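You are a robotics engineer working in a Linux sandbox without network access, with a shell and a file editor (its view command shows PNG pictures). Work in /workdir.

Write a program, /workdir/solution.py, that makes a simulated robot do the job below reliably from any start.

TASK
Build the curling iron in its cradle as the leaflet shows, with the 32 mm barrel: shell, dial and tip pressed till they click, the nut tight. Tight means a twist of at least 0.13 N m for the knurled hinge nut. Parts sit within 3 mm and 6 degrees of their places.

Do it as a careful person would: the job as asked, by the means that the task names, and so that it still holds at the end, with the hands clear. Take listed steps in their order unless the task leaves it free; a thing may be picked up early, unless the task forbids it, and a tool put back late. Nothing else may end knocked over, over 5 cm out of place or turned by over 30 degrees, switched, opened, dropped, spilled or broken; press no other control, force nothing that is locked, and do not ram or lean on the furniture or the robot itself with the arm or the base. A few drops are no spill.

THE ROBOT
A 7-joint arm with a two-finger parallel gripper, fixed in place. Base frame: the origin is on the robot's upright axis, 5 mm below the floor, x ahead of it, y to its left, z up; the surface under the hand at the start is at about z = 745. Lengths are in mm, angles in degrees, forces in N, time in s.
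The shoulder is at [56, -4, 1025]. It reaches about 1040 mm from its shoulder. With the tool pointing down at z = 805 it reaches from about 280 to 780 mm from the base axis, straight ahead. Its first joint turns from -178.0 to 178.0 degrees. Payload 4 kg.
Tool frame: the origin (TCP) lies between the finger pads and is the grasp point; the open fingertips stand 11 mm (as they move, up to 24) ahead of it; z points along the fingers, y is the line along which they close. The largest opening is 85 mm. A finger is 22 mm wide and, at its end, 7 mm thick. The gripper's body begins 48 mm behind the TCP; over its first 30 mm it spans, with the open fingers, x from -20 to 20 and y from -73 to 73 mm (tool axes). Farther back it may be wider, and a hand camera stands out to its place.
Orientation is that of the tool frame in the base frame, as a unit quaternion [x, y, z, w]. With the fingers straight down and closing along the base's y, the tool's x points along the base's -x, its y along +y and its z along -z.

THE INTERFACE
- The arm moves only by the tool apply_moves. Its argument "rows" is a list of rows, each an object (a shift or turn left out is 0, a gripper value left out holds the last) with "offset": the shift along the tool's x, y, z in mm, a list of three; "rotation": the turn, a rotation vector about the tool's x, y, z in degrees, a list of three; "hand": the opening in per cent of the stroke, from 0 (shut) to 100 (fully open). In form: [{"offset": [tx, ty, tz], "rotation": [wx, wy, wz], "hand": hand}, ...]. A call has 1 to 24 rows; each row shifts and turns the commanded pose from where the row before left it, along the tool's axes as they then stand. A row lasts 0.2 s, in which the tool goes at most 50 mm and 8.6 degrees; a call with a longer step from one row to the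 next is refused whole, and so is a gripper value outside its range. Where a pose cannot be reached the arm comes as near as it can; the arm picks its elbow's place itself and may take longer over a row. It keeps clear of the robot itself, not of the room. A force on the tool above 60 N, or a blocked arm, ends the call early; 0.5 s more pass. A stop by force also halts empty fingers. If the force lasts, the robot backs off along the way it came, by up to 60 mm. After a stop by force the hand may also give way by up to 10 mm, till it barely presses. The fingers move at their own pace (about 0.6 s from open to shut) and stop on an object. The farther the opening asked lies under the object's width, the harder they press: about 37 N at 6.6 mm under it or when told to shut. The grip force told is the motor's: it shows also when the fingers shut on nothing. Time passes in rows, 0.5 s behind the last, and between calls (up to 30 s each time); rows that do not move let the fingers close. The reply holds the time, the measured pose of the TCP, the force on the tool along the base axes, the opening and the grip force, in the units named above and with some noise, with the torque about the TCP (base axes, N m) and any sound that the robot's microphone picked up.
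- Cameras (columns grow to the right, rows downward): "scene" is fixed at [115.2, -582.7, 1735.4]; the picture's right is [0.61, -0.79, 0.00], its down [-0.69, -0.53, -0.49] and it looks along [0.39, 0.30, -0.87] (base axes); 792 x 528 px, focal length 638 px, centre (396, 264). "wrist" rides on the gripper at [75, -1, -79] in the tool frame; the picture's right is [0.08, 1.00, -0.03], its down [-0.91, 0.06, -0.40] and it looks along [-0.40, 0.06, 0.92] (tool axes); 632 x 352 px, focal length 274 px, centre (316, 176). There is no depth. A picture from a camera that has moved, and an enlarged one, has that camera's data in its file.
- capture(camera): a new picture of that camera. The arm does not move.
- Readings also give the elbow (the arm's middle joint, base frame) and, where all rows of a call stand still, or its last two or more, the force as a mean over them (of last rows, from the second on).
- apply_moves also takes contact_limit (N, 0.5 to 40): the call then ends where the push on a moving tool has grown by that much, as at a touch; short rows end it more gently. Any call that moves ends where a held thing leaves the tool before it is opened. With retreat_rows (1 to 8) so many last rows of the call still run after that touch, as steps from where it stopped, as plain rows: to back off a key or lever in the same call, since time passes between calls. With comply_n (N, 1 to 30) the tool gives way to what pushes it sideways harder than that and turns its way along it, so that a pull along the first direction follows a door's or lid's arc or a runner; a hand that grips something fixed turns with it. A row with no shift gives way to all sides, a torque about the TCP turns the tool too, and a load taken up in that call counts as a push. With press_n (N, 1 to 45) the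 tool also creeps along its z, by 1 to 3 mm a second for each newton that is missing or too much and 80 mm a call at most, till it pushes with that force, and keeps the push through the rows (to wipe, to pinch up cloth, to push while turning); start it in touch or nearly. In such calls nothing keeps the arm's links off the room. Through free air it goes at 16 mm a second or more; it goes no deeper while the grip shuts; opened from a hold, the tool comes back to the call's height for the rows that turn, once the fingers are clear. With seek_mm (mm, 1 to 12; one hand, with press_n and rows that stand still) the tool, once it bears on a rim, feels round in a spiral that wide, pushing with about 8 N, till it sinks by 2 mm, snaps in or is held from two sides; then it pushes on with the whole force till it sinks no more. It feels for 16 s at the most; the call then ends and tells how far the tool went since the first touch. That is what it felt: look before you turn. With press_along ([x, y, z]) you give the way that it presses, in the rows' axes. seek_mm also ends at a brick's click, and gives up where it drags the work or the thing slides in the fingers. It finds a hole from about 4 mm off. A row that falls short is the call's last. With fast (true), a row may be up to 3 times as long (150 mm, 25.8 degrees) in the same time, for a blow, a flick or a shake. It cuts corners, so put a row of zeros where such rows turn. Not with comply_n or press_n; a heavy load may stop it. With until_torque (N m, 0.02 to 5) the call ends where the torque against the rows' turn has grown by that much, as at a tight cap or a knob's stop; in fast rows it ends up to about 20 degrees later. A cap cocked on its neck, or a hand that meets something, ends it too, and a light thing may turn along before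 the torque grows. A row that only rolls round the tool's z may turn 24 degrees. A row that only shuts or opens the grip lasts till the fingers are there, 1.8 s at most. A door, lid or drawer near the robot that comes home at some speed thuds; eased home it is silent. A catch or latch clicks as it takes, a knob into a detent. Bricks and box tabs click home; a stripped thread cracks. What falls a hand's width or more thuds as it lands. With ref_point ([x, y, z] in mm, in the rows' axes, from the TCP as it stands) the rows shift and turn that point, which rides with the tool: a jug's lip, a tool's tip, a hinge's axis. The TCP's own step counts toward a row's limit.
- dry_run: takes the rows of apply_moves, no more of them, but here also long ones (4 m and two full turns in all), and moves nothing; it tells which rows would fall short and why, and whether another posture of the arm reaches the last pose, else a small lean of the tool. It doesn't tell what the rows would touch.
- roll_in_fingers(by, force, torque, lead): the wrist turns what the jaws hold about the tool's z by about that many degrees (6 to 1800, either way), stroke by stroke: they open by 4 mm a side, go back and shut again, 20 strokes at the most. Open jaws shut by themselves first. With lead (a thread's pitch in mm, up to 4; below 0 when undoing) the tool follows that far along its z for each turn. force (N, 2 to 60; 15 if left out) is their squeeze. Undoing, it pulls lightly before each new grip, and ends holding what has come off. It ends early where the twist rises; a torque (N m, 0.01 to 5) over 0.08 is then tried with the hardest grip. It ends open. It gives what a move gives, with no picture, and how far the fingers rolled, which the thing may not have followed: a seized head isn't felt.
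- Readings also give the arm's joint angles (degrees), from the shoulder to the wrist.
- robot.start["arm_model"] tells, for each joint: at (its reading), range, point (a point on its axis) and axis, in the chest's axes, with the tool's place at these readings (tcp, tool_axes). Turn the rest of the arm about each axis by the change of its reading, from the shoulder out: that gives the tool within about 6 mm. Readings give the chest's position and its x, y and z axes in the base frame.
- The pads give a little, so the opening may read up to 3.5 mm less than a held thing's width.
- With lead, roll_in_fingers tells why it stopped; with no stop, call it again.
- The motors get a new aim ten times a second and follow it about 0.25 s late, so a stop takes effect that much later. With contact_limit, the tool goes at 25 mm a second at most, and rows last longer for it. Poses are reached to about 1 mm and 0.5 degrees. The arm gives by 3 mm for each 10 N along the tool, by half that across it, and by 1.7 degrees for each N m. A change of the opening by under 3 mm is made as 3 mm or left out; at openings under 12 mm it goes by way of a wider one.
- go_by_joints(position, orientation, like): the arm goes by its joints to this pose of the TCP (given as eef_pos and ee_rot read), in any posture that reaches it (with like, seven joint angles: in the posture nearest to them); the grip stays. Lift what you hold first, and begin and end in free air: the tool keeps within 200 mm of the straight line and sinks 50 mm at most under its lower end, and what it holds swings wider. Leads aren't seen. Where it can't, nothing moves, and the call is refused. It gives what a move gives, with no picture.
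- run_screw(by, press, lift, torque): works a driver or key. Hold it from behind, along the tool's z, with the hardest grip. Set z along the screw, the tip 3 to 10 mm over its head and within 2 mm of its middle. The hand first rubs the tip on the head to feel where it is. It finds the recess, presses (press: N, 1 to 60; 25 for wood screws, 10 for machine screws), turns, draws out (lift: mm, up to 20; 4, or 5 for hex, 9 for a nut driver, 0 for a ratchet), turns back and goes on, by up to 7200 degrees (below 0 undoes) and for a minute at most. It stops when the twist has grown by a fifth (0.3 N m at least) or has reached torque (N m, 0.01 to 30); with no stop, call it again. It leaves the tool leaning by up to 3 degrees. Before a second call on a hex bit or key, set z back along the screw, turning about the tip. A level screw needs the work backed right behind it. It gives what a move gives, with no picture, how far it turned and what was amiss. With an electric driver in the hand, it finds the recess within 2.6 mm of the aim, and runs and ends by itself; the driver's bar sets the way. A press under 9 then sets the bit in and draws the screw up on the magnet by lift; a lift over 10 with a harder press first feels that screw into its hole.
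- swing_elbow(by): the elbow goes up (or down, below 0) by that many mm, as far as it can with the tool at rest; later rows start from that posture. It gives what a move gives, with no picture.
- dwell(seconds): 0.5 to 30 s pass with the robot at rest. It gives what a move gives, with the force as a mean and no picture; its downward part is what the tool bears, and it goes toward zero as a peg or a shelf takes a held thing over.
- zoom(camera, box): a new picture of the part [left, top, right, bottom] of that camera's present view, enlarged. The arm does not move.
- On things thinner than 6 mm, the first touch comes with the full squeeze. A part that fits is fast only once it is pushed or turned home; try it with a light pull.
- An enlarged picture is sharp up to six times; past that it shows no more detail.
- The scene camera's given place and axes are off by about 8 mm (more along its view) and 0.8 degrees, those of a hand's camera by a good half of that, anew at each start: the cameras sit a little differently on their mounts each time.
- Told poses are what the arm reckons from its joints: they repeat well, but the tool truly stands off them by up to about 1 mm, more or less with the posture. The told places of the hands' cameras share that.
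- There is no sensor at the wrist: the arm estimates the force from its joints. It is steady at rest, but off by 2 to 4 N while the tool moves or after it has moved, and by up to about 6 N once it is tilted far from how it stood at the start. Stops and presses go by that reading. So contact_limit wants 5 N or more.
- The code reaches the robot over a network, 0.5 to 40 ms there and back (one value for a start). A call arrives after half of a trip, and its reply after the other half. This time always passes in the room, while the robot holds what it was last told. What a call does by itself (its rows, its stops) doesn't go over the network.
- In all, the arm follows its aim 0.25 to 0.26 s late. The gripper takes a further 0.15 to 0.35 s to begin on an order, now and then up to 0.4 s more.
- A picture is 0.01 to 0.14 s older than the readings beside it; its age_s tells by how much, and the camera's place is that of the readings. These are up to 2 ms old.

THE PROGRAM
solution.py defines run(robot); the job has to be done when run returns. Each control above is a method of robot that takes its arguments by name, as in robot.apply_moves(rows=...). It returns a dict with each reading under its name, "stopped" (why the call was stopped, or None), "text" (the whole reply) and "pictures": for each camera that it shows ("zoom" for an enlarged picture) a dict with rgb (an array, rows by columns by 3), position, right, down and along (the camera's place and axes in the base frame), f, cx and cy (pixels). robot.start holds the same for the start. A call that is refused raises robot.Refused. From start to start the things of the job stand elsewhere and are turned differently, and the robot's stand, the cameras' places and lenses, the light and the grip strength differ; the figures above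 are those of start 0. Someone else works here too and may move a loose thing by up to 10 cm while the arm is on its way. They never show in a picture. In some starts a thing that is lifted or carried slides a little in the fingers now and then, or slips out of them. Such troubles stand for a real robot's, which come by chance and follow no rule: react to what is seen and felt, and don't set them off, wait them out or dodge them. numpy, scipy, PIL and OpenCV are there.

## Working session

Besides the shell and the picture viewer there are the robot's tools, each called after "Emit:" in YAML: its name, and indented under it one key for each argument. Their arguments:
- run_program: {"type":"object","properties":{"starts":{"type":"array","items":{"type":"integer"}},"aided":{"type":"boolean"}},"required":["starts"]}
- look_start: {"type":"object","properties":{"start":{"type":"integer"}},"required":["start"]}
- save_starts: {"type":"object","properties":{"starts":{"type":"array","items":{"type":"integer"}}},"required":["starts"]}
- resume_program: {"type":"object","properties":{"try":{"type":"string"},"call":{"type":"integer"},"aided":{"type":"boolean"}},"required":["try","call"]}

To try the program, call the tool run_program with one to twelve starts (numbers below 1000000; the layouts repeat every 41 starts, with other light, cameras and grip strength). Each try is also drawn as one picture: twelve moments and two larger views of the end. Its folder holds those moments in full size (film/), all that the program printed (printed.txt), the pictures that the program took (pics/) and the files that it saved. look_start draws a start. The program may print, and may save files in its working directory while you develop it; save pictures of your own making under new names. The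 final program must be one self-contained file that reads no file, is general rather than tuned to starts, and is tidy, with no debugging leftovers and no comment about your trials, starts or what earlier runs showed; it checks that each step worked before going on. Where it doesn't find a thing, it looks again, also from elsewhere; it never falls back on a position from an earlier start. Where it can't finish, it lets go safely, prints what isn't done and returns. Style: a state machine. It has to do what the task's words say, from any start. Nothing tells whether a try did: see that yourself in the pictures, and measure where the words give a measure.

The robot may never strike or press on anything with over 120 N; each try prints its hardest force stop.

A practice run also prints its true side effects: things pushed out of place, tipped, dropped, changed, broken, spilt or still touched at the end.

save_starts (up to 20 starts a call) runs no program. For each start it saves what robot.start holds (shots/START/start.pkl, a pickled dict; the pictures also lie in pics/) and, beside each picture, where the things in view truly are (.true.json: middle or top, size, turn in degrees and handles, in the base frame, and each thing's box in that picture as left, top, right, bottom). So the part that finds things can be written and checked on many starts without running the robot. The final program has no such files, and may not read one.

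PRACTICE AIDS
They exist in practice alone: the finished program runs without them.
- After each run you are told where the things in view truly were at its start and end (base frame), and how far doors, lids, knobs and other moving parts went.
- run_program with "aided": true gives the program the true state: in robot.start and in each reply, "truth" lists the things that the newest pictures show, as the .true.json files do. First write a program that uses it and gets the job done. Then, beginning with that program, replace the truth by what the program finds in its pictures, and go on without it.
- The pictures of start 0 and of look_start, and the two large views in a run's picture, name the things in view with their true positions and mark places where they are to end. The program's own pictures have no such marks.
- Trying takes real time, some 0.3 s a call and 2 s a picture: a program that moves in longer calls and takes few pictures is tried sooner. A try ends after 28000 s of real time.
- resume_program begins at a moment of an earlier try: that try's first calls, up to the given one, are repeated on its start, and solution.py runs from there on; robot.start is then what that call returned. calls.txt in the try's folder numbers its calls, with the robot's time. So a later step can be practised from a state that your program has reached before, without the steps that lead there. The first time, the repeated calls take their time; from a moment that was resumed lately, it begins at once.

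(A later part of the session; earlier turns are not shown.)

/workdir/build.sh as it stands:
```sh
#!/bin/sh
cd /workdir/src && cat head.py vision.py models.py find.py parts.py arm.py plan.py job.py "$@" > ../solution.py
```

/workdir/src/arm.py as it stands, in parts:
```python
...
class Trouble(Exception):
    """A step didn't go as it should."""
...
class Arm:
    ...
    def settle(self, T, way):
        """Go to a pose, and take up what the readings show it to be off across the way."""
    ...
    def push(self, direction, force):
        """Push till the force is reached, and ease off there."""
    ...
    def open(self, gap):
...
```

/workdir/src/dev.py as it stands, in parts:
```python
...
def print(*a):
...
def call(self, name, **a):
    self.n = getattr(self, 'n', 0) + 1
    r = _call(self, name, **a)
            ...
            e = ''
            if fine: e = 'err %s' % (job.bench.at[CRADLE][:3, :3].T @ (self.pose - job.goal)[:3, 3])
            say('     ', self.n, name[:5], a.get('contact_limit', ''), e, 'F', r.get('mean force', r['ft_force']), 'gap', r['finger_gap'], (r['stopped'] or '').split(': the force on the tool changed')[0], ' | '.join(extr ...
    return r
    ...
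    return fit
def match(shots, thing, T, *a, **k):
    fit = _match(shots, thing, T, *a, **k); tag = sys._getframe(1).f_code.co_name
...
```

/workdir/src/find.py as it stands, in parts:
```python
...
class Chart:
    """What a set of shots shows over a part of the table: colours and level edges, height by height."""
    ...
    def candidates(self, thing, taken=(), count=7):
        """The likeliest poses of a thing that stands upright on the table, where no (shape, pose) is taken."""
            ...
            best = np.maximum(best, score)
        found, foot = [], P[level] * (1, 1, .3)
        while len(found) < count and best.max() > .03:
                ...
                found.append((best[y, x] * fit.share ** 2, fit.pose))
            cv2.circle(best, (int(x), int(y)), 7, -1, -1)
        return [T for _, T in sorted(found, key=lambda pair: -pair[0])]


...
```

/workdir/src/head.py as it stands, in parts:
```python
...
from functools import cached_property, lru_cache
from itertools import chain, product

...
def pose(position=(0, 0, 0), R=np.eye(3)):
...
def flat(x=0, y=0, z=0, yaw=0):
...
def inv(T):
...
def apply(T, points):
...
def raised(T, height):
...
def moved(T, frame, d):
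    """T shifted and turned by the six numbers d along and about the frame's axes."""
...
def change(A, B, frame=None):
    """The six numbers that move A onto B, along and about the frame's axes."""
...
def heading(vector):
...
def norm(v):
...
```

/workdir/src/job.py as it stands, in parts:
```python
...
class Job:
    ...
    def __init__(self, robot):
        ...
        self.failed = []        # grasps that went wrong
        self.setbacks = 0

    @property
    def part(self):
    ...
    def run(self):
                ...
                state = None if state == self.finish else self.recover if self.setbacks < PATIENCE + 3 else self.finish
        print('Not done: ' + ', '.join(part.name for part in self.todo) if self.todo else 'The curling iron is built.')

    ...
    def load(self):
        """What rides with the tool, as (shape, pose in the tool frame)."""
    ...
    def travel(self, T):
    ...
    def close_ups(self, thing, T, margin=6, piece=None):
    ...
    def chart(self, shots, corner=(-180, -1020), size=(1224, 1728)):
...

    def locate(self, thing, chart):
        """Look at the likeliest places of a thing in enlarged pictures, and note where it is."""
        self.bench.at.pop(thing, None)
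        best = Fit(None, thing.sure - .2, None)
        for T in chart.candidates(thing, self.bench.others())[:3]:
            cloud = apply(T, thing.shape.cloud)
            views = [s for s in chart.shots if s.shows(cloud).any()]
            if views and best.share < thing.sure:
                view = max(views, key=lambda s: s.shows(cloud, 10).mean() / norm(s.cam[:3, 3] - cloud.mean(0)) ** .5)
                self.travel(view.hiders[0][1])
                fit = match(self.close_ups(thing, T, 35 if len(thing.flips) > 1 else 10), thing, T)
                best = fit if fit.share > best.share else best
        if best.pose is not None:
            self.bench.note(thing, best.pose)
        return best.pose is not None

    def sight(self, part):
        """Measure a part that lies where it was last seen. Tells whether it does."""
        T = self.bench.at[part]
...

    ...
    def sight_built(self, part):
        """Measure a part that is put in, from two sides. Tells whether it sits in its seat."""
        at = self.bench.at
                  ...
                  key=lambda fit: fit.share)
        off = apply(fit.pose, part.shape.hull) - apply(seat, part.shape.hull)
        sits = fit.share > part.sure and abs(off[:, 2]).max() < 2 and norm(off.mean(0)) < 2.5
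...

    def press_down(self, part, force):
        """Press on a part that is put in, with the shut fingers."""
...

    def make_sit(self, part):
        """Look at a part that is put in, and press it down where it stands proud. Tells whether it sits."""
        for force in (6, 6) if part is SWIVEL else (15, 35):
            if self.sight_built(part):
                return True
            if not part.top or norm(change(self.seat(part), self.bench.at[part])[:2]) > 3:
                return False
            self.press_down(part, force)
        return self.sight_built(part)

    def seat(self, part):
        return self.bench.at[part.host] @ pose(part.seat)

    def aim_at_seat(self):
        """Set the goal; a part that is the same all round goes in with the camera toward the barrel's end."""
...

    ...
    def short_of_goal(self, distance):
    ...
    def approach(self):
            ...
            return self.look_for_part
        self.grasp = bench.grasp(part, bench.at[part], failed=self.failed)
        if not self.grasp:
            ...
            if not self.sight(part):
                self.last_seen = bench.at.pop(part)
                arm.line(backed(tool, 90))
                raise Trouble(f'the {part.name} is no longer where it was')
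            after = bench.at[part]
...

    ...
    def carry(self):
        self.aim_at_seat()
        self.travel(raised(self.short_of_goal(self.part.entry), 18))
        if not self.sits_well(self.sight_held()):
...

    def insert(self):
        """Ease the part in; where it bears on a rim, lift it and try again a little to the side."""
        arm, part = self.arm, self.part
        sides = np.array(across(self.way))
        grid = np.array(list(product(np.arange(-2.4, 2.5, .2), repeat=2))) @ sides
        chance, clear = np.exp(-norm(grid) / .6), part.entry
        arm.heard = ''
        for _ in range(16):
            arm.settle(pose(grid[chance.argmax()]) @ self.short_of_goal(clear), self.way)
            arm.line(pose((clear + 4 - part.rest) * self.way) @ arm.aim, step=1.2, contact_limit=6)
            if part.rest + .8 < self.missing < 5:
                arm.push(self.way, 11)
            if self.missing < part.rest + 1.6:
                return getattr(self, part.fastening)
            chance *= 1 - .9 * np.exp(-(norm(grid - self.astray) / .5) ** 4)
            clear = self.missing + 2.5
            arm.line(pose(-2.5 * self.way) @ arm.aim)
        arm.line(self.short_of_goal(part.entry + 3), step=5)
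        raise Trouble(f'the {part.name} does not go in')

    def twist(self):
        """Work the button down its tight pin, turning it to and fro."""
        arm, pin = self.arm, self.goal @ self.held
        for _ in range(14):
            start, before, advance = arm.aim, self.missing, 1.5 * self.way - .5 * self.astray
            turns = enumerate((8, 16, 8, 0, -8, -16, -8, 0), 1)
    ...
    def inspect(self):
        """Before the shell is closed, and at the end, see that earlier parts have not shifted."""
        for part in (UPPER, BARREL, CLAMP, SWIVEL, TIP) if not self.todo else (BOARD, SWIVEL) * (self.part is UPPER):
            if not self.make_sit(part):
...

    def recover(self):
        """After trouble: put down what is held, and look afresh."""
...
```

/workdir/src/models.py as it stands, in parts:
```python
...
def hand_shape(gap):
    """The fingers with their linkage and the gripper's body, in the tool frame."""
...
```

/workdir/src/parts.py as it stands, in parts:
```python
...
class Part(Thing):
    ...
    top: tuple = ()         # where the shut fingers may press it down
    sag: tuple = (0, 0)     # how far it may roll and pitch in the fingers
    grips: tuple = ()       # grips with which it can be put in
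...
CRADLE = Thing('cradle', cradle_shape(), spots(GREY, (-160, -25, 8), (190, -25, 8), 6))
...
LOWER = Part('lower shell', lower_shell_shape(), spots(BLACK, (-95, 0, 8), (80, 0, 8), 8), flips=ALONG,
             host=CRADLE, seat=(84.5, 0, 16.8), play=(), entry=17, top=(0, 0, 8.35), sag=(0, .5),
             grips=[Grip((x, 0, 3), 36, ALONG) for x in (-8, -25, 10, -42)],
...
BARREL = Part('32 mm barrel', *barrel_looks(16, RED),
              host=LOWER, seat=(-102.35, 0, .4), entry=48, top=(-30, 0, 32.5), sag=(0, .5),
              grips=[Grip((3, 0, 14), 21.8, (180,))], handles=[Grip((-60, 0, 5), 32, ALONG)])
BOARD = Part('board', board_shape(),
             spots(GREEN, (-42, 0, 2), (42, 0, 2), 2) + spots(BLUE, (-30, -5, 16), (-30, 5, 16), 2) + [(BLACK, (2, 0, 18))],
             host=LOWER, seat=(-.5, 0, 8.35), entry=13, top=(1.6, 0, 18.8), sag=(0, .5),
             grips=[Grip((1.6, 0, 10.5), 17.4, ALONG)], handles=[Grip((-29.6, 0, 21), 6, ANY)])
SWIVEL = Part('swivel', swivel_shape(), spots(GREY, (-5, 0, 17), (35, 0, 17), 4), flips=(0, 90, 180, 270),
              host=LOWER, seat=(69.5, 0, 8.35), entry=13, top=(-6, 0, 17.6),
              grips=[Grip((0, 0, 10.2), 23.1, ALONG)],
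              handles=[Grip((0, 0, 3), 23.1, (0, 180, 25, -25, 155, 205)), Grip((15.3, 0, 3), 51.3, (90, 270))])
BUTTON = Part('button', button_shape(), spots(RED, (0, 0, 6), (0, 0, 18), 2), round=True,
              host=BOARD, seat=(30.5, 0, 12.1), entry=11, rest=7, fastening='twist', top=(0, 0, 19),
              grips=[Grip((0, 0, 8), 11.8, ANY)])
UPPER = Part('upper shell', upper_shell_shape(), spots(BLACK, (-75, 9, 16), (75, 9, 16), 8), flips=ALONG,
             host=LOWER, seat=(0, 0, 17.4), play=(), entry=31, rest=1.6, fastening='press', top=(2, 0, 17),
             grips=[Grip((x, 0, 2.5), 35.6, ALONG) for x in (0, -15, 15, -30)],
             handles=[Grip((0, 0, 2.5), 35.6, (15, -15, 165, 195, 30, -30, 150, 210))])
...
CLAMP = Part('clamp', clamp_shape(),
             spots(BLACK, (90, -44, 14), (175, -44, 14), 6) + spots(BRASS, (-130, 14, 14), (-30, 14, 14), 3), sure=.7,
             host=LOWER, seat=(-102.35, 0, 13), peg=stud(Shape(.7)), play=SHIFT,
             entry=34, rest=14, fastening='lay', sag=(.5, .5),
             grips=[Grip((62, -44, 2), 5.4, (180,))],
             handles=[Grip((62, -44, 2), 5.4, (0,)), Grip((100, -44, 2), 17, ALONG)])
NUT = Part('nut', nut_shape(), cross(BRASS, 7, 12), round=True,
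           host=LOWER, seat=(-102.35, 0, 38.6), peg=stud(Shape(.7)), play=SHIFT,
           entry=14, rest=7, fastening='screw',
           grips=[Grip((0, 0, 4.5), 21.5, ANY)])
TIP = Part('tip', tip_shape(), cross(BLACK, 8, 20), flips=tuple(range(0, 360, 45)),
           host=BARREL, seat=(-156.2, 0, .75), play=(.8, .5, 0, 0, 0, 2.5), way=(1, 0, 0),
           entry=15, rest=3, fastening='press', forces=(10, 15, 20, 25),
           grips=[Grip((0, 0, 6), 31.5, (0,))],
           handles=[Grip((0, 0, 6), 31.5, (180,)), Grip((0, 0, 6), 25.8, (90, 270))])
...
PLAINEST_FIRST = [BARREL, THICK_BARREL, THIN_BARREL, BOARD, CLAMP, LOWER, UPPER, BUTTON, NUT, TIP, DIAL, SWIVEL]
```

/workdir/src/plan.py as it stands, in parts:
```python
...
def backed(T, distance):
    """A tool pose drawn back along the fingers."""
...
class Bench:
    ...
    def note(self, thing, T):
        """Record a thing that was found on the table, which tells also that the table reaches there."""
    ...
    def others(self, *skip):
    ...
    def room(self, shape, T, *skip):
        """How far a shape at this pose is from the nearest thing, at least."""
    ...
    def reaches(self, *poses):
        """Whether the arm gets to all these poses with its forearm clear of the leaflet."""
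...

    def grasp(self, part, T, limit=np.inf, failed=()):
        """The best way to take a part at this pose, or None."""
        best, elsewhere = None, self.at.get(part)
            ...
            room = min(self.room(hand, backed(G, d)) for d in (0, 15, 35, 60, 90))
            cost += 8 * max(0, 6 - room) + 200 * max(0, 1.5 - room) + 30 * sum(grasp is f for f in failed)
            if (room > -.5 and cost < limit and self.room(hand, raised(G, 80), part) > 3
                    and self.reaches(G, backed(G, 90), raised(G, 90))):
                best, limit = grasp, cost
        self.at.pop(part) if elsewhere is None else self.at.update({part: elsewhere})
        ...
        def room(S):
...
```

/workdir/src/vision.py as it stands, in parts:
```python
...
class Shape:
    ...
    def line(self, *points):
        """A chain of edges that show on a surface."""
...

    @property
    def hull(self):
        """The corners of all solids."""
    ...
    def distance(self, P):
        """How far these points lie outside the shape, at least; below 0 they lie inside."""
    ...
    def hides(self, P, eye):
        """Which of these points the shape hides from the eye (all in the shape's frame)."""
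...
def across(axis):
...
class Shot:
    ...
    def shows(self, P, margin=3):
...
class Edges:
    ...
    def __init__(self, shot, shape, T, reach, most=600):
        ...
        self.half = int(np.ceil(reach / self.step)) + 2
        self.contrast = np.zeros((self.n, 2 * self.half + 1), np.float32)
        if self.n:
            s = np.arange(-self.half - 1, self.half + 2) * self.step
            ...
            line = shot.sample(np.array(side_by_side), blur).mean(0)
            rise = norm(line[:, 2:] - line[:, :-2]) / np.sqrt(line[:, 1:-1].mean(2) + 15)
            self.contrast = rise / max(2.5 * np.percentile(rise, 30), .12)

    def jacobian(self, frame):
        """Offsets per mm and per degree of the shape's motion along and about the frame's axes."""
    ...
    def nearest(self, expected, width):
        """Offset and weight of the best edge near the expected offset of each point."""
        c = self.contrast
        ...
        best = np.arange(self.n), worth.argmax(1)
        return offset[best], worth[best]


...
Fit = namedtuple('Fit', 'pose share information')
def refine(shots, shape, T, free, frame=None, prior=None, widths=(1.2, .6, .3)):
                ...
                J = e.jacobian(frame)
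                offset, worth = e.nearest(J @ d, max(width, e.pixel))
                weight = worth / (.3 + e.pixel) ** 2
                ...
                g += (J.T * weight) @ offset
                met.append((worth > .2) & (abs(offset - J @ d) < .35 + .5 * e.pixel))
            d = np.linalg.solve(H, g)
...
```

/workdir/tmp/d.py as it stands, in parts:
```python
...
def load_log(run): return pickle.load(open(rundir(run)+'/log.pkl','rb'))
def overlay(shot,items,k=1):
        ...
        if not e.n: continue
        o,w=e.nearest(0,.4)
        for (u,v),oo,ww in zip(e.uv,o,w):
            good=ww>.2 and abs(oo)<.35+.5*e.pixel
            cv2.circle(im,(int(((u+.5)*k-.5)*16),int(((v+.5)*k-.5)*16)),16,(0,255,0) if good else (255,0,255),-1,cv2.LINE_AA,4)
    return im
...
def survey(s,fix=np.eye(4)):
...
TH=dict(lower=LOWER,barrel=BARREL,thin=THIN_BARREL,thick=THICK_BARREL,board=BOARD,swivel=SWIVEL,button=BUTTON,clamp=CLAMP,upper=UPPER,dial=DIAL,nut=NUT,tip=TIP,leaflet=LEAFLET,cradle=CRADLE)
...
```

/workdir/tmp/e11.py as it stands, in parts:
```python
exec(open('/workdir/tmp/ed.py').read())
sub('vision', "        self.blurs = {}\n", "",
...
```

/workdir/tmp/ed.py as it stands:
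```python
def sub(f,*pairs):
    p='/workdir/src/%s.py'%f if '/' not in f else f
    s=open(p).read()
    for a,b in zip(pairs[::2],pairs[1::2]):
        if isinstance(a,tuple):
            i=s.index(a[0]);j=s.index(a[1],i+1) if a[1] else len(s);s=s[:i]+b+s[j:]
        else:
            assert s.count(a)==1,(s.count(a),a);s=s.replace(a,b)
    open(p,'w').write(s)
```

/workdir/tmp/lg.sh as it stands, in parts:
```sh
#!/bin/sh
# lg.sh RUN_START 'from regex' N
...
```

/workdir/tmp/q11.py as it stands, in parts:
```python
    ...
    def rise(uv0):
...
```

```bash
cd /workdir && python3 tmp/sb.py 031,032,033 | tail -32 | cut -c1-170; python3 tmp/q3.py 031_13 031_14 031_3 032_12 032_19 032_4 033_0 033_1 033_5 033_7 033_10 | cut -c1-170; grep 'built clamp' runs/033_start6/log.txt | head -4
```

```text
    19 0.95 [ 0.8 -1.   0.7 -3.5  0.2 -0.2] 
    0 0.91 [ 0.4 -1.3  1.6 -0.8  1.1  0. ] 
    10 0.91 [ 0.4 -0.8  0.7 -2.2  0.2  0.1] 
    11 0.84 [-0.  -0.8  1.  -2.5 -0.   0.2] 
    7 0.90 [ 0.9 -0.5  1.5 -2.8  0.3 -0.2]
dial min 0.98 med [ 0.1  0.5 -0.   0.3  0.   0. ] sd [0.3 0.6 0.3 0.6 0.7 0. ] 
    5 1.00 [ 0.1  1.2  0.3  1.6 -2.4  0.1]
clamp min 0.82 med [ 0.2  0.6  0.9  0.9 -0.3 -0.3] sd [0.6 0.6 0.5 0.5 0.2 0.2] 
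    14 0.91 [ 0.2  1.3  0.6  3.1 -1.  -0.8] 
    6 0.82 [ 1.4 -0.2  2.   0.6  0.1 -0.2] 
    6 0.85 [ 1.1  0.6  2.5  3.8 -1.1 -0.3]
nut min 0.97 med [0.  0.1 0.8 0.9 1.1 0. ] sd [0.9 0.2 0.2 0.4 0.4 0. ]
tip min 0.84 med [ 1.  -0.   0.8  0.   0.3  0.1] sd [0.9 0.7 0.3 0.  0.7 0.2] 
    13 0.89 [ 1.  -1.5  0.6  0.1  0.5  0.2] 
    14 0.89 [ 0.7  0.5  0.7 -0.   3.8 -0.1] 
    3 0.88 [-1.3  0.4  1.2  0.   1.  -0.4] 
    12 0.90 [-0.7  0.7  1.1 -0.  -0.5 -0.1]
tip/upper shell min 0.81 med [ 0.8 -0.5  0.6 -0.2  0.1  0.3] sd [0.3 0.2 0.  0.2 0.1 0.1]
tip/32 mm barrel min 0.99 med [ 1.4 -0.1  0.2  0.1  0.2 -0.1] sd [0.2 0.1 0.  0.1 0.2 0.2]
tip/clamp min 0.91 med [ 1.1  0.3  0.6  1.  -0.4 -0.5] sd [0.2 0.2 0.4 0.5 0.  0.4]
upper shell/board min 0.84 med [0.3 0.5 0.4 0.1 0.1 0.4] sd [0.5 0.4 0.2 0.4 0.1 0.4]
upper shell/swivel min 0.90 med [ 0.   0.5 -0.  -0.3  0.7 -0.2] sd [0.6 0.5 0.3 0.5 0.3 0.3]
/upper shell min 0.80 med [ 0.4 -0.4  1.3 -0.8  0.7 -0.1] sd [0.5 0.1 0.4 0.4 0.5 0.2] 
    19 0.95 [-0.1 -1.2 -0.  -0.3 -0.1 -0.4]
/32 mm barrel min 0.98 med [ 1.2  0.   0.8 -0.   0.   0. ] sd [0.4 0.2 0.1 0.2 0.2 0.1]
/clamp min 0.85 med [ 0.5  0.1  0.9  0.5 -0.1 -0.4] sd [0.5 0.2 0.6 0.1 0.1 0.2]
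/swivel min 0.96 med [ 0.4  0.2 -0.4  0.   2.3  0.1] sd [0.3 0.5 0.2 0.  0.4 0.4] 
    19 0.99 [ 0.1 -1.1 -0.6  0.   2.5 -0.3] 
    10 0.99 [ 0.3  0.6  0.2 -0.   5.5 -0.1] 
    10 0.98 [ 0.5  0.6 -0.5 -0.   4.9  0. ] 
    10 0.98 [ 0.2  0.6 -0.1 -0.   5.  -0.1]
/tip min 0.85 med [-0.1  0.1  1.  -0.   0.3 -0.1] sd [0.8 0.2 0.5 0.  0.3 0.2]
031_13 swivel carry/swivel:1 check/swivel:9 check/swivel:0 check/button:11 check/button:0 check/upper shell:3 check/tip:2
031_13 dial [sight [0.2]] carry/dial:-2 [sight_held [-1.3]] check/dial:-1 [sight_built [-0.3, -0.6]]
031_14 swivel carry/swivel:1 check/swivel:6 check/swivel:0 check/button:9 check/button:0 check/upper shell:4 check/nut:3
031_14 dial [sight [0.5]] carry/dial:2 [sight_held [1.9]] check/dial:3 [sight_built [0.5, 0.3]]
031_3 swivel carry/swivel:1 check/swivel:11 check/swivel:0 check/upper shell:5 check/nut:2
031_3 dial [sight [0.4]] carry/dial:-5 [sight_held [-0.8]] [sight_built [-0.1, -0.0]]
032_12 swivel find_cradle/lower shell:1 take/swivel:0 check/swivel:11 check/swivel:0 check/upper shell:5 check/nut:2
032_12 dial [sight [0.3]] carry/dial:0 [sight_held [0.6]] check/dial:1 [sight_built [-0.2, -0.9]] check/nut:0 check/tip:1
032_19 swivel carry/swivel:1 check/upper shell:0 check/nut:3
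032_19 dial [sight [0.6]] carry/dial:-1 [sight_held [0.1]] [sight_built [0.5, 0.4]]
032_4 swivel carry/swivel:0 check/nut:3
032_4 dial [sight [0.3]] carry/dial:0 [sight_held [1.4]] [sight_built [-0.2, -0.3]]
033_0 swivel carry/swivel:0 check/swivel:4 check/swivel:0 check/upper shell:2 check/clamp:1 check/nut:3
033_0 dial [sight [-0.2]] carry/dial:2 [sight_held [-1.3]] check/dial:0 [sight_built [0.6, 1.4]]
033_1 swivel carry/swivel:1 check/swivel:6 check/swivel:0 check/upper shell:3
033_1 dial [sight [0.9]] carry/dial:0 [sight_held [-1.6]] [sight_built [0.4, 0.3]]
033_5 swivel carry/swivel:0 check/upper shell:2 check/nut:3
033_5 dial [sight [0.4]] carry/dial:11 [sight_held [-2.5]] check/dial:0 [sight_built [0.9, 1.7]] check/nut:1
033_7 swivel carry/swivel:1 check/swivel:11 check/swivel:0 check/upper shell:4 check/nut:0 check/tip:3
033_7 dial [sight [0.0]] carry/dial:0 [sight_held [-0.3]] [sight_built [0.1, 0.5]]
033_10 swivel carry/swivel:1 check/swivel:0 check/nut:5
033_10 dial [sight [-0.5]] [sight_held [-0.9]] [sight [0.4]] carry/dial:0 [sight_held [0.1]] [sight_built [-0.2, -0.6]]
   #117 sight_built clamp 6 0.82 [ 1.36 -0.17  2.04  0.6   0.12 -0.23]
   #118 sight_built clamp 6 0.82 [ 1.36 -0.19  2.02  0.59  0.12 -0.22]
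   #130 sight_built clamp 6 0.90 [ 0.21  1.1   1.15  0.79 -0.43 -0.23]
   #131 sight_built clamp 6 0.90 [ 0.23  1.11  1.18  0.79 -0.44 -0.22]
```

```bash
cd /workdir && tmp/lg.sh 032_9 'TAKE dial' 30; cat > tmp/q13.py <<'E'
exec(open('/workdir/tmp/d.py').read())
run,name=sys.argv[1:3];L=load_log(run);last=None
for i,e in enumerate(L):
    for t in e['truth'] or []:
        if name in t['name'] and str(t)!=last: last=str(t);print(i,e['state'],e['part'],{k:v for k,v in t.items() if k not in('name','size')})
E
python3 tmp/q13.py 032_9 dial
```

```text
467 t703 cpu108 TAKE dial polar [629. 0. 759. 15. 0. 0.] final True opening 36 width 21.5
 472 F [-0.4, -0.02, 0.79] gap 21.6 
 #90 sight_held dial 1 0.97 [-0.61 0.14 0. 0. -0. -0. ]
 #91 sight_held dial 1 1.00 [-0.39 0.14 0.17 0. 4.14 -0. ]
475 t712 cpu108 CARRY dial 
 476 F [-2.1, 0.0, -1.2] gap 0.0 r 8: the held thing left the tool; the commanded pose is now the measured one 
!! carry: r 8: the held thing left the tool; the commanded pose is now the measured one
476 t714 cpu108 RECOVER dial 
477 t716 cpu108 APPROACH dial 
477 t716 cpu108 LOOK_FOR_PART dial 
 #92 locate dial 1 0.95 [-0.02 0.01 0.02 0. 0. 0. ]
490 t734 cpu108 APPROACH dial 
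 #93 sight dial 1 1.00 [-0.56 0. 0.06 0. 0. 0. ]
 #94 sight dial 1 1.00 [ 0.06 -0.12 0.09 -0. -0. 0. ]
498 t746 cpu108 TAKE dial polar [640. -5. 759. 5. 0. 0.] final True opening 36 width 21.5
 503 F [-1.65, 0.47, 0.9] gap 20.9 
 #95 sight_held dial 1 1.00 [-0.97 0.15 -0. 0. -0. -0. ]
 #96 sight_held dial 1 1.00 [-1.39 0.16 0.25 0. -1.34 -0. ]
506 t754 cpu108 CARRY dial 
 #97 sight_held dial 1 0.99 [ 0.07 0.13 0. 0. -0. -0. ]
 #98 sight_held dial 1 0.99 [-0.34 0.11 0.24 0. -1.18 -0. ]
 #99 sight_cradle cradle 1 0.97 [ 0.39 -0.45 -0.18 0. 0. -0.07]
 #100 sight_host peg dial 1 1.00 [ 0.26 1.04 0. -0. -0. -0. ]
512 t762 cpu109 INSERT dial 
 513 err [ 0.94 -1.42 21.42] F [0.3, -0.2, -0.4] gap 20.9 out of reach, approached as far as the arm can: row 12 (row 12: joint 7 at its end (1 is at 
!! insert: out of reach
513 t767 cpu109 RECOVER dial 
514 t768 cpu109 SET_DOWN dial 
 517 7 F [-1.2, 0.7, 0.4] gap 20.5 r 8 
519 t778 cpu109 INSPECT dial 
0 find_cradle lower shell {'centre': [688.0, 0.0, 739.0], 'yaw': 163.0, 'tilt': 0, 'foot_top_z': [732.0, 746.0]}
90 take dial {'centre': [688.0, 0.0, 764.0], 'yaw': 163.0, 'tilt': 0, 'foot_top_z': [757.0, 771.0]}
92 look_for_part dial {'centre': [697.0, -57.0, 739.0], 'yaw': -132.0, 'tilt': 180, 'foot_top_z': [732.0, 746.0]}
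95 take dial {'centre': [697.0, -57.0, 764.0], 'yaw': -132.0, 'tilt': 180, 'foot_top_z': [757.0, 771.0]}
97 carry dial {'centre': [571.0, -215.0, 821.0], 'yaw': -19.0, 'tilt': 180, 'foot_top_z': [814.0, 828.0]}
```

```bash
cd /workdir && cat > tmp/e1.py <<'E'
exec(open('/workdir/tmp/ed.py').read())
sub('vision',
"""        self.contrast = np.zeros((self.n, 2 * self.half + 1), np.float32)
""","""        self.rise = self.contrast = np.zeros((self.n, 2 * self.half + 1), np.float32)
""",
("            rise = norm(line[:, 2:]","    def jacobian"),
"""            self.rise = norm(line[:, 2:] - line[:, :-2]) / np.sqrt(line[:, 1:-1].mean(2) + 15)
            self.contrast = self.rise / max(2.5 * np.percentile(self.rise, 30), .12)

""",
'''"""Offset and weight of the best edge near the expected offset of each point."""''',
'''"""The best edge near the expected offset of each point: its offset, its weight, and if it plainly lies there."""''',
"""        return offset[best], worth[best]
""","""        met = (worth[best] > .2) & (abs(offset[best] - expected) < .35 + .5 * self.pixel) & (self.rise[:, 1:-1][best] > .33)
        return offset[best], worth[best], met
""",
"offset, worth = e.nearest(J @ d","offset, worth, there = e.nearest(J @ d",
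"met.append((worth > .2) & (abs(offset - J @ d) < .35 + .5 * e.pixel))","met.append(there)")
sub('find',
("        found, foot = [], P[level]","            cv2.circle(best"),
"""        found = []
        while len(found) < count and best.max() > .03:
            y, x = np.unravel_index(best.argmax(), best.shape)
            T = flat(*self.corner + step * np.array([x, y]), self.table, best_yaw[y, x])
            if not covered(thing, T, taken):
                fit = match(self.shots, thing, T)
                found.append((best[y, x] * fit.share ** 2, fit.pose))
""",
"def match(shots","""def covered(thing, T, taken):
    \"\"\"Whether much of a thing at this pose would lie in or under one of the taken (shape, pose).\"\"\"
    cloud = apply(T, thing.shape.cloud)
    cloud = (cloud + np.r_[cloud.mean(0)[:2], cloud[:, 2].min()] * (.1, .1, 2)) / (1.1, 1.1, 3)
    for shape, K in taken:
        local = apply(inv(K), cloud)
        if np.mean(shape.hides(local, 1e4 * K[2, :3]) | (shape.distance(local) < 0)) > .3:
            return True
    return False


def match(shots""")
sub('parts',
"    sag: tuple = (0, 0) ","    slack: float = 0        # by how much to turn it where it doesn't go in\n    sag: tuple = (0, 0) ",
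"entry=17, top=(0, 0, 8.35), sag","entry=17, top=(0, 0, 8.35), slack=.2, sag",
"entry=48, top=(-30, 0, 32.5), sag","entry=48, top=(-30, 0, 32.5), slack=.9, sag",
"entry=13, top=(1.6, 0, 18.8), sag","entry=13, top=(1.6, 0, 18.8), slack=.4, sag",
"entry=13, top=(-6, 0, 17.6),","entry=13, top=(-6, 0, 17.6), slack=.9,",
"fastening='press', top=(2, 0, 17),","fastening='press', top=(2, 0, 17), slack=.2,")
sub('head',"from itertools import chain, product","from itertools import chain, cycle, product")
sub('plan',
"def grasp(self, part, T, limit=np.inf, failed=()):\n        \"\"\"The best way to take a part at this pose, or None.\"\"\"",
"def grasp(self, part, T, limit=np.inf, drawback=lambda grasp: 0):\n        \"\"\"The best way to take a part at this pose, or None. The drawback adds to the cost of each.\"\"\"",
("            cost += 8 * max(0, 6 - room)","                best, limit"),
"""            cost += 8 * max(0, 6 - room) + 200 * max(0, 1.5 - room) + drawback(grasp)
            if (room > -.5 and cost < limit and self.room(hand, raised(G, 80), part) > 3
                    and self.reaches(G, backed(G, 90), raised(G, 90))):
""")
sub('job',
("    def locate(","    def sight("),
'''    def locate(self, thing, chart):
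        """Look at the likeliest places of a thing in enlarged pictures, and note where it is."""
        best, taken = Fit(None, thing.sure - .22, None), self.bench.others(thing)
        for T in chart.candidates(thing, taken)[:3]:
            cloud = apply(T, thing.shape.cloud)
            views = [s for s in chart.shots if s.shows(cloud).any()]
            if views and best.share < thing.sure:
                view = max(views, key=lambda s: s.shows(cloud, 10).mean() / norm(s.cam[:3, 3] - cloud.mean(0)) ** .5)
                self.travel(view.hiders[0][1])
                fit = match(self.close_ups(thing, T, 35 if len(thing.flips) > 1 else 10), thing, T)
                doubt = .15 * sum(norm((fit.pose - K)[:3, 3]) < 6 for K in self.missed)
                if fit.share - doubt > best.share and not covered(thing, fit.pose, taken):
                    best = fit._replace(share=fit.share - doubt)
        if best.pose is not None:
            self.bench.note(thing, best.pose)
        return best.pose is not None

''',
"        self.setbacks = 0\n\n    @property","        self.missed = []        # poses at which the part wasn't, on a closer look\n        self.setbacks = 0\n        self.faults = []        # parts that have shifted since they were put in\n\n    @property",
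"        print('Not done: ' + ', '.join(part.name for part in self.todo) if self.todo else 'The curling iron is built.')",
"        undone = ', '.join(part.name for part in self.faults + self.todo)\n        print(f'Not in place: {undone}.' if undone else 'The curling iron is built.')",
"Measure a part that is put in, from two sides. Tells whether it sits in its seat.",
"Measure a part that is put in, from two sides. Tells whether it is in its place, and whether it lies flush.",
("        off = apply(fit.pose, part.shape.hull)","    def press_down"),
"""        off, d = apply(fit.pose, part.shape.hull) - apply(seat, part.shape.hull), change(seat, fit.pose)
        placed = fit.share > part.sure - .1 and norm(off.mean(0)) < 3.3 and norm(d[3:]) < 6
        flush = placed and off[:, 2].max() < 2 and abs(d[4]) < 3
        at[part] = moved(seat, seat, d * (1, 1, 0, 0, 0, 1)) if placed else fit.pose
        return placed, flush

""",
("    def make_sit(","    def seat("),
'''    def make_sit(self, part):
        """Look at a part that is put in, and press it down where it stands proud. Tells whether it is in its place."""
        placed, flush = self.sight_built(part)
        for force in (6, 6) if part is SWIVEL else (15, 35):
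            if part.top and not flush and norm(change(self.seat(part), self.bench.at[part])[:2]) < 3:
                self.press_down(part, force)
                placed, flush = self.sight_built(part)
        return placed

''',
("    def aim_at_seat(","    @property\n    def way"),
'''    def goal_for(self, held):
        """The tool's pose with the part in its seat; one that is the same all round goes in with the camera toward the tip."""
        seat = self.seat(self.part)
        if self.part in (BUTTON, NUT):
            seat = seat @ flat(yaw=180 - heading(inv(held)[:, 0]))
        return seat @ inv(held)

    def drawback(self, grasp):
        """What speaks against a grasp: that it went wrong before, or that the arm can't put the part in with it."""
        goal = self.goal_for(inv(grasp.tool))
        hindered = grasp.final and not (self.bench.reaches(goal, raised(goal, 70))
                                        and self.bench.room(hand_shape(grasp.opening), raised(goal, 70)) > 14)
        return 30 * sum(grasp is other for other in self.failed) + 60 * hindered

''',
"failed=self.failed)","drawback=self.drawback)",
"""                self.last_seen = bench.at.pop(part)
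""","""                self.last_seen = bench.at.pop(part)
                self.missed.append(before)
""",
"        self.aim_at_seat()\n        self.travel","        self.goal = self.goal_for(self.held)\n        self.travel",
"        self.aim_at_seat()\n        return","        self.goal = self.goal_for(self.held)\n        return",
("    def insert(","    def twist("),
'''    def insert(self):
        """Ease the part in; where it bears on a rim, lift it and try again a little to the side and turned."""
        arm, part = self.arm, self.part
        grid = np.array(list(product(np.arange(-2.4, 2.5, .2), repeat=2))) @ across(self.way)
        chance, turns, clear = np.exp(-norm(grid) / .6), cycle((0, 1, -1, 0, 2, -2)), part.entry
        arm.heard = ''
        for _ in range(24):
            spot, turn = grid[chance.argmax()], next(turns) * part.slack * (clear < 20)
            start = moved(self.short_of_goal(clear), self.seat(part), (0, 0, 0, 0, 0, turn))
            arm.settle(pose(spot) @ start, self.way)
            arm.line(pose((clear + 4 - part.rest) * self.way) @ arm.aim, step=1.2, contact_limit=6)
            if part.rest + .8 < self.missing < 5:
                arm.push(self.way, 11)
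            if self.missing < part.rest + 1.6:
                return getattr(self, part.fastening)
            if self.missing < clear - 7:
                chance = np.exp(-norm(grid - spot) / .6)
            for tried, weight in ((self.astray, .85), (spot, .5)):
                chance *= 1 - weight * np.exp(-(norm(grid - tried) / .5) ** 4)
            clear = self.missing + 2.5
            arm.line(pose(-2.5 * self.way) @ arm.aim)
        arm.line(self.short_of_goal(part.entry + 3), step=5)
        raise Trouble(f'the {part.name} does not go in')

''',
"""        self.setbacks = 0
        return self.inspect""","""        self.setbacks, self.missed = 0, []
        return self.inspect""",
("        for part in (UPPER, BARREL, CLAMP, SWIVEL, TIP) if","    def recover"),
"""        if not self.todo:
            self.faults = [part for part in (UPPER, BARREL, CLAMP, SWIVEL, TIP) if not self.sight_built(part)[0]]
            return self.finish
        if self.part is UPPER:
            self.faults = [part for part in (BOARD, SWIVEL) if not self.make_sit(part)]
        return self.approach

""")
sub('dev',"e = 'err %s' % (job.bench.at[CRADLE][:3, :3].T @ (self.pose - job.goal)[:3, 3])",
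"e = 'err %s rot %s' % (job.bench.at[CRADLE][:3, :3].T @ (self.pose - job.goal)[:3, 3], change(job.goal, self.pose, job.bench.at[CRADLE])[3:].round(1))")
sub('/workdir/tmp/d.py',"o,w=e.nearest(0,.4)","o,w,mm=e.nearest(0,.4)","oo,ww in zip(e.uv,o,w)","oo,ww,good in zip(e.uv,o,w,mm)","            good=ww>.2 and abs(oo)<.35+.5*e.pixel\n","")
E
python3 tmp/e1.py && ./build.sh dev.py && python3 tmp/lint.py; cat tmp/q6.py | head -20; python3 -c "
import pickle;S=pickle.load(open('/workdir/runs/033_start8/snaps.pkl','rb'))[0];print(S['start']['arm_model']['range'])"
```

```text
unused ['os']
unused methods ['Job.twist', 'Job.press', 'Job.lay', 'Job.screw']
exec(open('/workdir/tmp/d.py').read())
import resource
m=lambda:resource.getrusage(resource.RUSAGE_SELF).ru_maxrss//1024
F=pickle.load(open('data/fix.pkl','rb'));s=int(sys.argv[1])
shots,T,z,tr=survey(s,F[s][0]);print(len(shots),m());t=time.time()
c=Chart(shots[:12],z,(-180,-1020),(1224,1728));print(m());taken=[(CRADLE.shape,F[s][1])]
for th in PLAINEST_FIRST:
    K=c.candidates(th,taken)[0];taken.append((th.shape,K));print(m(),xyy(K)[:2].round(),end=' ')
print(list(c.layers),time.time()-t)
[[-175.0, 175.0], [-126.0, 126.0], [-175.0, 175.0], [2.0, 145.0], [-175.0, 175.0], [-117.0, 117.0], [-175.0, 175.0]]
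```

```bash
cd /workdir && cat > tmp/q14.py <<'E'
exec(open('/workdir/tmp/d.py').read())
F=pickle.load(open('data/fix.pkl','rb'));key={v:k for k,v in TH.items()}
for s in map(int,sys.argv[1:]):
    shots,T,z,tr=survey(s,F[s][0]);t=time.time()
    c=Chart(shots[:12],z,(-180,-1020),(1224,1728));taken=[(CRADLE.shape,F[s][1])];out=[]
    for th in PLAINEST_FIRST:
        C=c.candidates(th,taken);K=T.get(key[th])
        r=[i for i,c_ in enumerate(C) if K is not None and norm((c_-K)[:2,3])<33]
        out.append(r[0] if r else '-'+key[th]);taken.append((th.shape,C[r[0]] if r else K if K is not None else C[0]))
    print(s,out,'%.0f'%(time.time()-t),flush=True)
E
(python3 tmp/q14.py 0 1 2 3 4 5 6 7 8 9 > tmp/o1 & python3 tmp/q14.py 10 11 12 13 14 15 16 17 18 19 > tmp/o2; wait); cat tmp/o1 tmp/o2
```

```text
0 [0, 0, 0, 0, 0, 0, 0, 0, 0, 0, 0, 0] 16
1 [0, 0, 0, 0, 0, 0, 0, 0, 0, 0, 0, 0] 16
2 [0, 0, 0, 0, 0, 0, 0, 0, 0, 0, 0, 0] 17
3 [0, 0, 0, 0, 0, 0, 0, 0, 0, 0, 0, 0] 16
4 [0, 0, 0, 0, 0, 0, 0, 0, 0, 0, 0, 0] 15
5 [0, 0, 0, 0, 0, 0, 0, 0, 0, 0, 0, 0] 13
6 [0, 0, 0, 0, 0, 0, 0, 0, 0, 0, 0, 0] 15
7 [0, 0, 0, 0, 0, 0, '-upper', 0, 0, 0, 0, 0] 13
8 [0, 0, 0, 0, 0, 0, 0, 0, 0, 2, 0, 0] 14
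9 [0, 0, 0, 0, 0, 0, 0, 0, 0, 0, 0, 0] 16
10 [0, 0, 0, 0, 0, 0, 0, 0, 0, 0, 0, 0] 15
11 [0, 0, 0, 0, 0, 0, 0, 0, 0, 0, 0, 0] 16
12 [0, 0, 0, 0, 0, 0, 0, 0, 0, 0, 0, 0] 16
13 [0, 0, 0, 0, 0, 0, 0, 0, 0, 0, 0, 0] 17
14 [0, 0, 0, 0, 0, 0, 0, 0, 0, 0, 0, 0] 17
15 [0, 0, 0, 0, 0, 0, 0, 0, 0, 0, 0, 0] 14
16 [0, 0, 0, 0, 0, 0, 1, 0, 0, 0, 0, 0] 15
17 [0, 0, 0, 0, 0, 0, 0, 0, 0, 0, 0, 0] 14
18 [0, 0, 0, 0, 0, 0, 0, 0, 0, 0, 0, 0] 13
19 [0, 0, 0, 0, 0, 0, 0, 0, 0, 0, 0, 0] 15
```

Emit:
run_program:
  starts: [15,16,17,18,6,8,11,2]
  aided: true

```text
start 15: the program ran to its end; ended at 1132 s after 876 calls; force stops 0; side effects: none; picture: runs/034_start15/film.png
truly, at the start (base frame, mm): lower handle shell middle [487.0, -670.0, 764.0], turned 99.0 degrees; medium barrel middle [701.0, 15.0, 756.0], turned 59.0 degrees; control board middle [317.0, -489.0, 758.0], turned -141.0 degrees; cord swivel middle [285.0, -371.0, 749.0], turned 149.0 degrees; power button middle [609.0, -74.0, 749.0], turned 27.0 degrees; iron clamp middle [412.0, -185.0, 753.0], turned 51.0 degrees; upper handle shell middle [372.0, -579.0, 748.0], turned -105.0 degrees; heat dial middle [165.0, -465.0, 747.0], turned 140.0 degrees; knurled hinge nut middle [654.0, -256.0, 747.0], turned 159.0 degrees; cool tip middle [619.0, 97.0, 755.0], turned 164.0 degrees; thin barrel middle [639.0, 37.0, 755.0], turned 55.0 degrees
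truly, at the end (base frame, mm): lower handle shell middle [503.0, -362.0, 781.0], turned -125.0 degrees; medium barrel middle [585.0, -244.0, 774.0], turned -138.0 degrees; cord swivel middle [447.0, -443.0, 773.0], turned -125.0 degrees; power button middle [479.0, -399.0, 786.0], turned 96.0 degrees; iron clamp middle [527.0, -298.0, 783.0], turned -125.0 degrees; upper handle shell middle [495.0, -374.0, 783.0], turned -125.0 degrees; heat dial middle [512.0, -350.0, 798.0], turned -124.0 degrees; knurled hinge nut middle [553.0, -290.0, 803.0], turned -115.0 degrees; cool tip middle [642.0, -162.0, 774.0], turned -3.0 degrees; thin barrel middle [639.0, 37.0, 755.0], turned 55.0 degrees; thick barrel middle [718.0, -70.0, 759.0], turned 36.0 degrees
781 tip insert: the tip does not go in
876  The curling iron is built.
cpu 45

start 16: the program ran to its end; ended at 956 s after 715 calls; force stops 0; side effects: none; picture: runs/034_start16/film.png
truly, at the start (base frame, mm): lower handle shell middle [609.0, -425.0, 771.0], turned 73.0 degrees; medium barrel middle [690.0, 47.0, 763.0], turned 58.0 degrees; control board middle [329.0, -458.0, 764.0], turned -147.0 degrees; cord swivel middle [301.0, -235.0, 755.0], turned -120.0 degrees; power button middle [474.0, 34.0, 756.0], turned -74.0 degrees; iron clamp middle [448.0, -209.0, 760.0], turned -125.0 degrees; upper handle shell middle [437.0, -710.0, 755.0], turned -39.0 degrees; heat dial middle [371.0, -174.0, 754.0], turned 40.0 degrees; knurled hinge nut middle [323.0, -370.0, 754.0], turned -93.0 degrees; cool tip middle [572.0, 182.0, 762.0], turned 152.0 degrees
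truly, at the end (base frame, mm): lower handle shell middle [505.0, -342.0, 788.0], turned -121.0 degrees; medium barrel middle [580.0, -218.0, 781.0], turned -128.0 degrees; cord swivel middle [455.0, -428.0, 780.0], turned -121.0 degrees; power button middle [484.0, -380.0, 793.0], turned -16.0 degrees; iron clamp middle [525.0, -276.0, 790.0], turned -122.0 degrees; upper handle shell middle [498.0, -354.0, 789.0], turned -121.0 degrees; heat dial middle [514.0, -329.0, 805.0], turned -120.0 degrees; knurled hinge nut middle [551.0, -267.0, 809.0], turned -30.0 degrees; cool tip middle [631.0, -131.0, 781.0], turned 162.0 degrees; thin barrel middle [604.0, 117.0, 761.0], turned 38.0 degrees
715  The curling iron is built.
cpu 39

start 17: the program ran to its end; ended at 911 s after 686 calls; force stops 0; side effects: none; picture: runs/034_start17/film.png
truly, at the start (base frame, mm): lower handle shell middle [456.0, -531.0, 760.0], turned -96.0 degrees; medium barrel middle [586.0, 138.0, 752.0], turned 71.0 degrees; control board middle [638.0, -521.0, 753.0], turned -8.0 degrees; cord swivel middle [224.0, -525.0, 744.0], turned -70.0 degrees; power button middle [292.0, -212.0, 745.0], turned 90.0 degrees; iron clamp middle [386.0, -188.0, 749.0], turned -101.0 degrees; upper handle shell middle [320.0, -406.0, 744.0], turned -5.0 degrees; heat dial middle [593.0, -208.0, 742.0], turned -87.0 degrees; knurled hinge nut middle [403.0, 32.0, 742.0], turned 73.0 degrees; cool tip middle [420.0, 121.0, 751.0], turned 177.0 degrees
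truly, at the end (base frame, mm): lower handle shell middle [518.0, -267.0, 777.0], turned -103.0 degrees; medium barrel middle [551.0, -127.0, 769.0], turned 178.0 degrees; cord swivel middle [496.0, -364.0, 769.0], turned -102.0 degrees; power button middle [509.0, -310.0, 781.0], turned 166.0 degrees; iron clamp middle [517.0, -198.0, 779.0], turned -104.0 degrees; upper handle shell middle [515.0, -281.0, 778.0], turned -103.0 degrees; heat dial middle [522.0, -252.0, 794.0], turned -103.0 degrees; knurled hinge nut middle [538.0, -181.0, 798.0], turned 153.0 degrees; cool tip middle [575.0, -30.0, 769.0], turned -76.0 degrees; leaflet middle [755.0, -182.0, 868.0], turned -103.0 degrees; thin barrel middle [519.0, 167.0, 750.0], turned 67.0 degrees; thick barrel middle [691.0, 148.0, 754.0], turned 55.0 degrees
686  The curling iron is built.
cpu 38

start 18: the program ran to its end; ended at 955 s after 693 calls; force stops 0; side effects: none; picture: runs/034_start18/film.png
truly, at the start (base frame, mm): lower handle shell middle [353.0, -728.0, 765.0], turned 11.0 degrees; medium barrel middle [708.0, -10.0, 757.0], turned 51.0 degrees; control board middle [227.0, -471.0, 759.0], turned -144.0 degrees; cord swivel middle [288.0, -372.0, 750.0], turned -16.0 degrees; power button middle [525.0, 18.0, 750.0], turned 141.0 degrees; iron clamp middle [427.0, -213.0, 754.0], turned -118.0 degrees; upper handle shell middle [204.0, -637.0, 749.0], turned -50.0 degrees; heat dial middle [318.0, -516.0, 748.0], turned -101.0 degrees; knurled hinge nut middle [585.0, 98.0, 748.0], turned 171.0 degrees; cool tip middle [680.0, 112.0, 756.0], turned 170.0 degrees
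truly, at the end (base frame, mm): lower handle shell middle [455.0, -387.0, 782.0], turned -126.0 degrees; medium barrel middle [540.0, -271.0, 775.0], turned -121.0 degrees; iron clamp middle [480.0, -323.0, 784.0], turned -127.0 degrees; upper handle shell middle [447.0, -398.0, 784.0], turned -126.0 degrees; heat dial middle [464.0, -375.0, 799.0], turned -125.0 degrees; knurled hinge nut middle [507.0, -316.0, 804.0], turned -133.0 degrees; cool tip middle [599.0, -191.0, 775.0], turned -174.0 degrees; thin barrel middle [601.0, 8.0, 756.0], turned 54.0 degrees; leaflet middle [633.0, -471.0, 874.0], turned -136.0 degrees; thick barrel middle [763.0, -84.0, 760.0], turned 33.0 degrees
455 dial approach: the dial is no longer where it was
693  The curling iron is built.
cpu 46

start 6: the program ran to its end; ended at 1042 s after 734 calls; force stops 0; side effects: none; picture: runs/034_start6/film.png
truly, at the start (base frame, mm): lower handle shell middle [532.0, -698.0, 764.0], turned 114.0 degrees; medium barrel middle [534.0, 119.0, 756.0], turned 85.0 degrees; control board middle [281.0, -638.0, 757.0], turned -119.0 degrees; cord swivel middle [368.0, -529.0, 748.0], turned 135.0 degrees; power button middle [462.0, -595.0, 749.0], turned -21.0 degrees; iron clamp middle [295.0, -104.0, 753.0], turned -83.0 degrees; upper handle shell middle [271.0, -378.0, 748.0], turned 70.0 degrees; heat dial middle [357.0, 84.0, 747.0], turned 56.0 degrees; knurled hinge nut middle [368.0, 286.0, 747.0], turned 33.0 degrees; cool tip middle [446.0, 271.0, 755.0], turned 167.0 degrees; leaflet middle [646.0, -366.0, 872.0], turned -118.0 degrees; thin barrel middle [439.0, 68.0, 754.0], turned 103.0 degrees; thick barrel middle [621.0, 38.0, 759.0], turned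 46.0 degrees
truly, at the end (base frame, mm): lower handle shell middle [458.0, -296.0, 781.0], turned -105.0 degrees; medium barrel middle [494.0, -157.0, 774.0], turned -107.0 degrees; cord swivel middle [433.0, -392.0, 773.0], turned -105.0 degrees; power button middle [447.0, -340.0, 786.0], turned -124.0 degrees; iron clamp middle [459.0, -228.0, 783.0], turned -105.0 degrees; upper handle shell middle [454.0, -310.0, 782.0], turned -105.0 degrees; heat dial middle [463.0, -282.0, 798.0], turned -104.0 degrees; knurled hinge nut middle [480.0, -211.0, 802.0], turned 109.0 degrees; cool tip middle [519.0, -61.0, 774.0], turned -165.0 degrees; thin barrel middle [439.0, 68.0, 754.0], turned 103.0 degrees; thick barrel middle [621.0, 38.0, 759.0], turned 46.0 degrees; leaflet middle [646.0, -366.0, 872.0], turned -118.0 degrees
734  The curling iron is built.
cpu 50

start 8: the program ran to its end; ended at 1083 s after 987 calls; force stops 0; side effects: none; picture: runs/034_start8/film.png
truly, at the start (base frame, mm): lower handle shell middle [291.0, -833.0, 765.0], turned 175.0 degrees; medium barrel middle [652.0, -142.0, 757.0], turned 47.0 degrees; control board middle [148.0, -510.0, 758.0], turned -142.0 degrees; cord swivel middle [116.0, -711.0, 749.0], turned -92.0 degrees; power button middle [409.0, -134.0, 750.0], turned -87.0 degrees; iron clamp middle [300.0, -317.0, 754.0], turned 49.0 degrees; upper handle shell middle [387.0, -647.0, 749.0], turned -131.0 degrees; heat dial middle [469.0, -40.0, 747.0], turned 109.0 degrees; knurled hinge nut middle [94.0, -630.0, 747.0], turned 97.0 degrees; cool tip middle [717.0, 22.0, 756.0], turned 149.0 degrees
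truly, at the end (base frame, mm): lower handle shell middle [428.0, -466.0, 782.0], turned -128.0 degrees; medium barrel middle [518.0, -352.0, 775.0], turned -128.0 degrees; control board middle [420.0, -477.0, 783.0], turned -128.0 degrees; cord swivel middle [367.0, -544.0, 774.0], turned -128.0 degrees; power button middle [401.0, -501.0, 787.0], turned -36.0 degrees; iron clamp middle [300.0, -317.0, 754.0], turned 49.0 degrees; upper handle shell middle [245.0, -507.0, 749.0], turned 65.0 degrees; heat dial middle [469.0, -40.0, 747.0], turned 109.0 degrees; knurled hinge nut middle [94.0, -630.0, 747.0], turned 97.0 degrees; cool tip middle [717.0, 22.0, 756.0], turned 149.0 degrees
173 lower shell approach: the lower shell is no longer where it was
195 lower shell approach: the lower shell is no longer where it was
654 upper shell insert: the upper shell does not go in
821 upper shell insert: the upper shell does not go in
981 upper shell insert: the upper shell does not go in
987 upper shell Not in place: upper shell, dial, clamp, nut, tip.
cpu 50

start 11: the program ran to its end; ended at 947 s after 710 calls; force stops 0; side effects: none; picture: runs/034_start11/film.png
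truly, at the start (base frame, mm): lower handle shell middle [691.0, -428.0, 762.0], turned -137.0 degrees; medium barrel middle [492.0, 262.0, 754.0], turned 89.0 degrees; control board middle [355.0, -567.0, 755.0], turned -108.0 degrees; cord swivel middle [664.0, -241.0, 746.0], turned -23.0 degrees; power button middle [328.0, 130.0, 747.0], turned 104.0 degrees; iron clamp middle [380.0, -172.0, 751.0], turned 90.0 degrees; upper handle shell middle [498.0, -458.0, 746.0], turned -43.0 degrees; heat dial middle [353.0, 29.0, 744.0], turned -87.0 degrees; knurled hinge nut middle [424.0, -336.0, 744.0], turned -102.0 degrees; cool tip middle [315.0, 345.0, 753.0], turned -148.0 degrees
truly, at the end (base frame, mm): lower handle shell middle [546.0, -135.0, 779.0], turned -87.0 degrees; medium barrel middle [537.0, 9.0, 772.0], turned -2.0 degrees; cord swivel middle [552.0, -234.0, 771.0], turned -86.0 degrees; power button middle [549.0, -178.0, 784.0], turned -163.0 degrees; iron clamp middle [525.0, -70.0, 781.0], turned -87.0 degrees; upper handle shell middle [546.0, -149.0, 780.0], turned -87.0 degrees; heat dial middle [545.0, -119.0, 796.0], turned -87.0 degrees; knurled hinge nut middle [540.0, -47.0, 800.0], turned -6.0 degrees; cool tip middle [530.0, 108.0, 771.0], turned -40.0 degrees; thick barrel middle [593.0, 270.0, 757.0], turned 111.0 degrees; thin barrel middle [388.0, 317.0, 752.0], turned 44.0 degrees; leaflet middle [801.0, -104.0, 870.0], turned -88.0 degrees
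415 upper shell carry: the upper shell slid in the fingers
710  The curling iron is built.
cpu 40

start 2: the program ran to its end; ended at 963 s after 703 calls; force stops 0; side effects: none; picture: runs/034_start2/film.png
truly, at the start (base frame, mm): lower handle shell middle [357.0, -253.0, 763.0], turned -27.0 degrees; medium barrel middle [485.0, 352.0, 755.0], turned 91.0 degrees; control board middle [376.0, -341.0, 756.0], turned -44.0 degrees; cord swivel middle [512.0, -389.0, 747.0], turned -114.0 degrees; power button middle [462.0, 499.0, 748.0], turned -158.0 degrees; iron clamp middle [307.0, 35.0, 752.0], turned -85.0 degrees; upper handle shell middle [376.0, -559.0, 747.0], turned -157.0 degrees; heat dial middle [439.0, 143.0, 745.0], turned -97.0 degrees; knurled hinge nut middle [588.0, -192.0, 745.0], turned -18.0 degrees; cool tip middle [348.0, 448.0, 754.0], turned -143.0 degrees
truly, at the end (base frame, mm): lower handle shell middle [526.0, -84.0, 780.0], turned -93.0 degrees; medium barrel middle [533.0, 60.0, 773.0], turned -113.0 degrees; cord swivel middle [522.0, -183.0, 772.0], turned -93.0 degrees; power button middle [525.0, -127.0, 785.0], turned -71.0 degrees; iron clamp middle [513.0, -17.0, 782.0], turned -93.0 degrees; upper handle shell middle [526.0, -98.0, 781.0], turned -93.0 degrees; heat dial middle [528.0, -68.0, 797.0], turned -92.0 degrees; knurled hinge nut middle [530.0, 4.0, 801.0], turned 66.0 degrees; cool tip middle [538.0, 160.0, 772.0], turned -106.0 degrees; thick barrel middle [557.0, 289.0, 758.0], turned 70.0 degrees; thin barrel middle [413.0, 304.0, 753.0], turned 89.0 degrees; leaflet middle [758.0, -151.0, 871.0], turned -82.0 degrees
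391 upper shell approach: the upper shell is no longer where it was
703  The curling iron is built.
cpu 41
```

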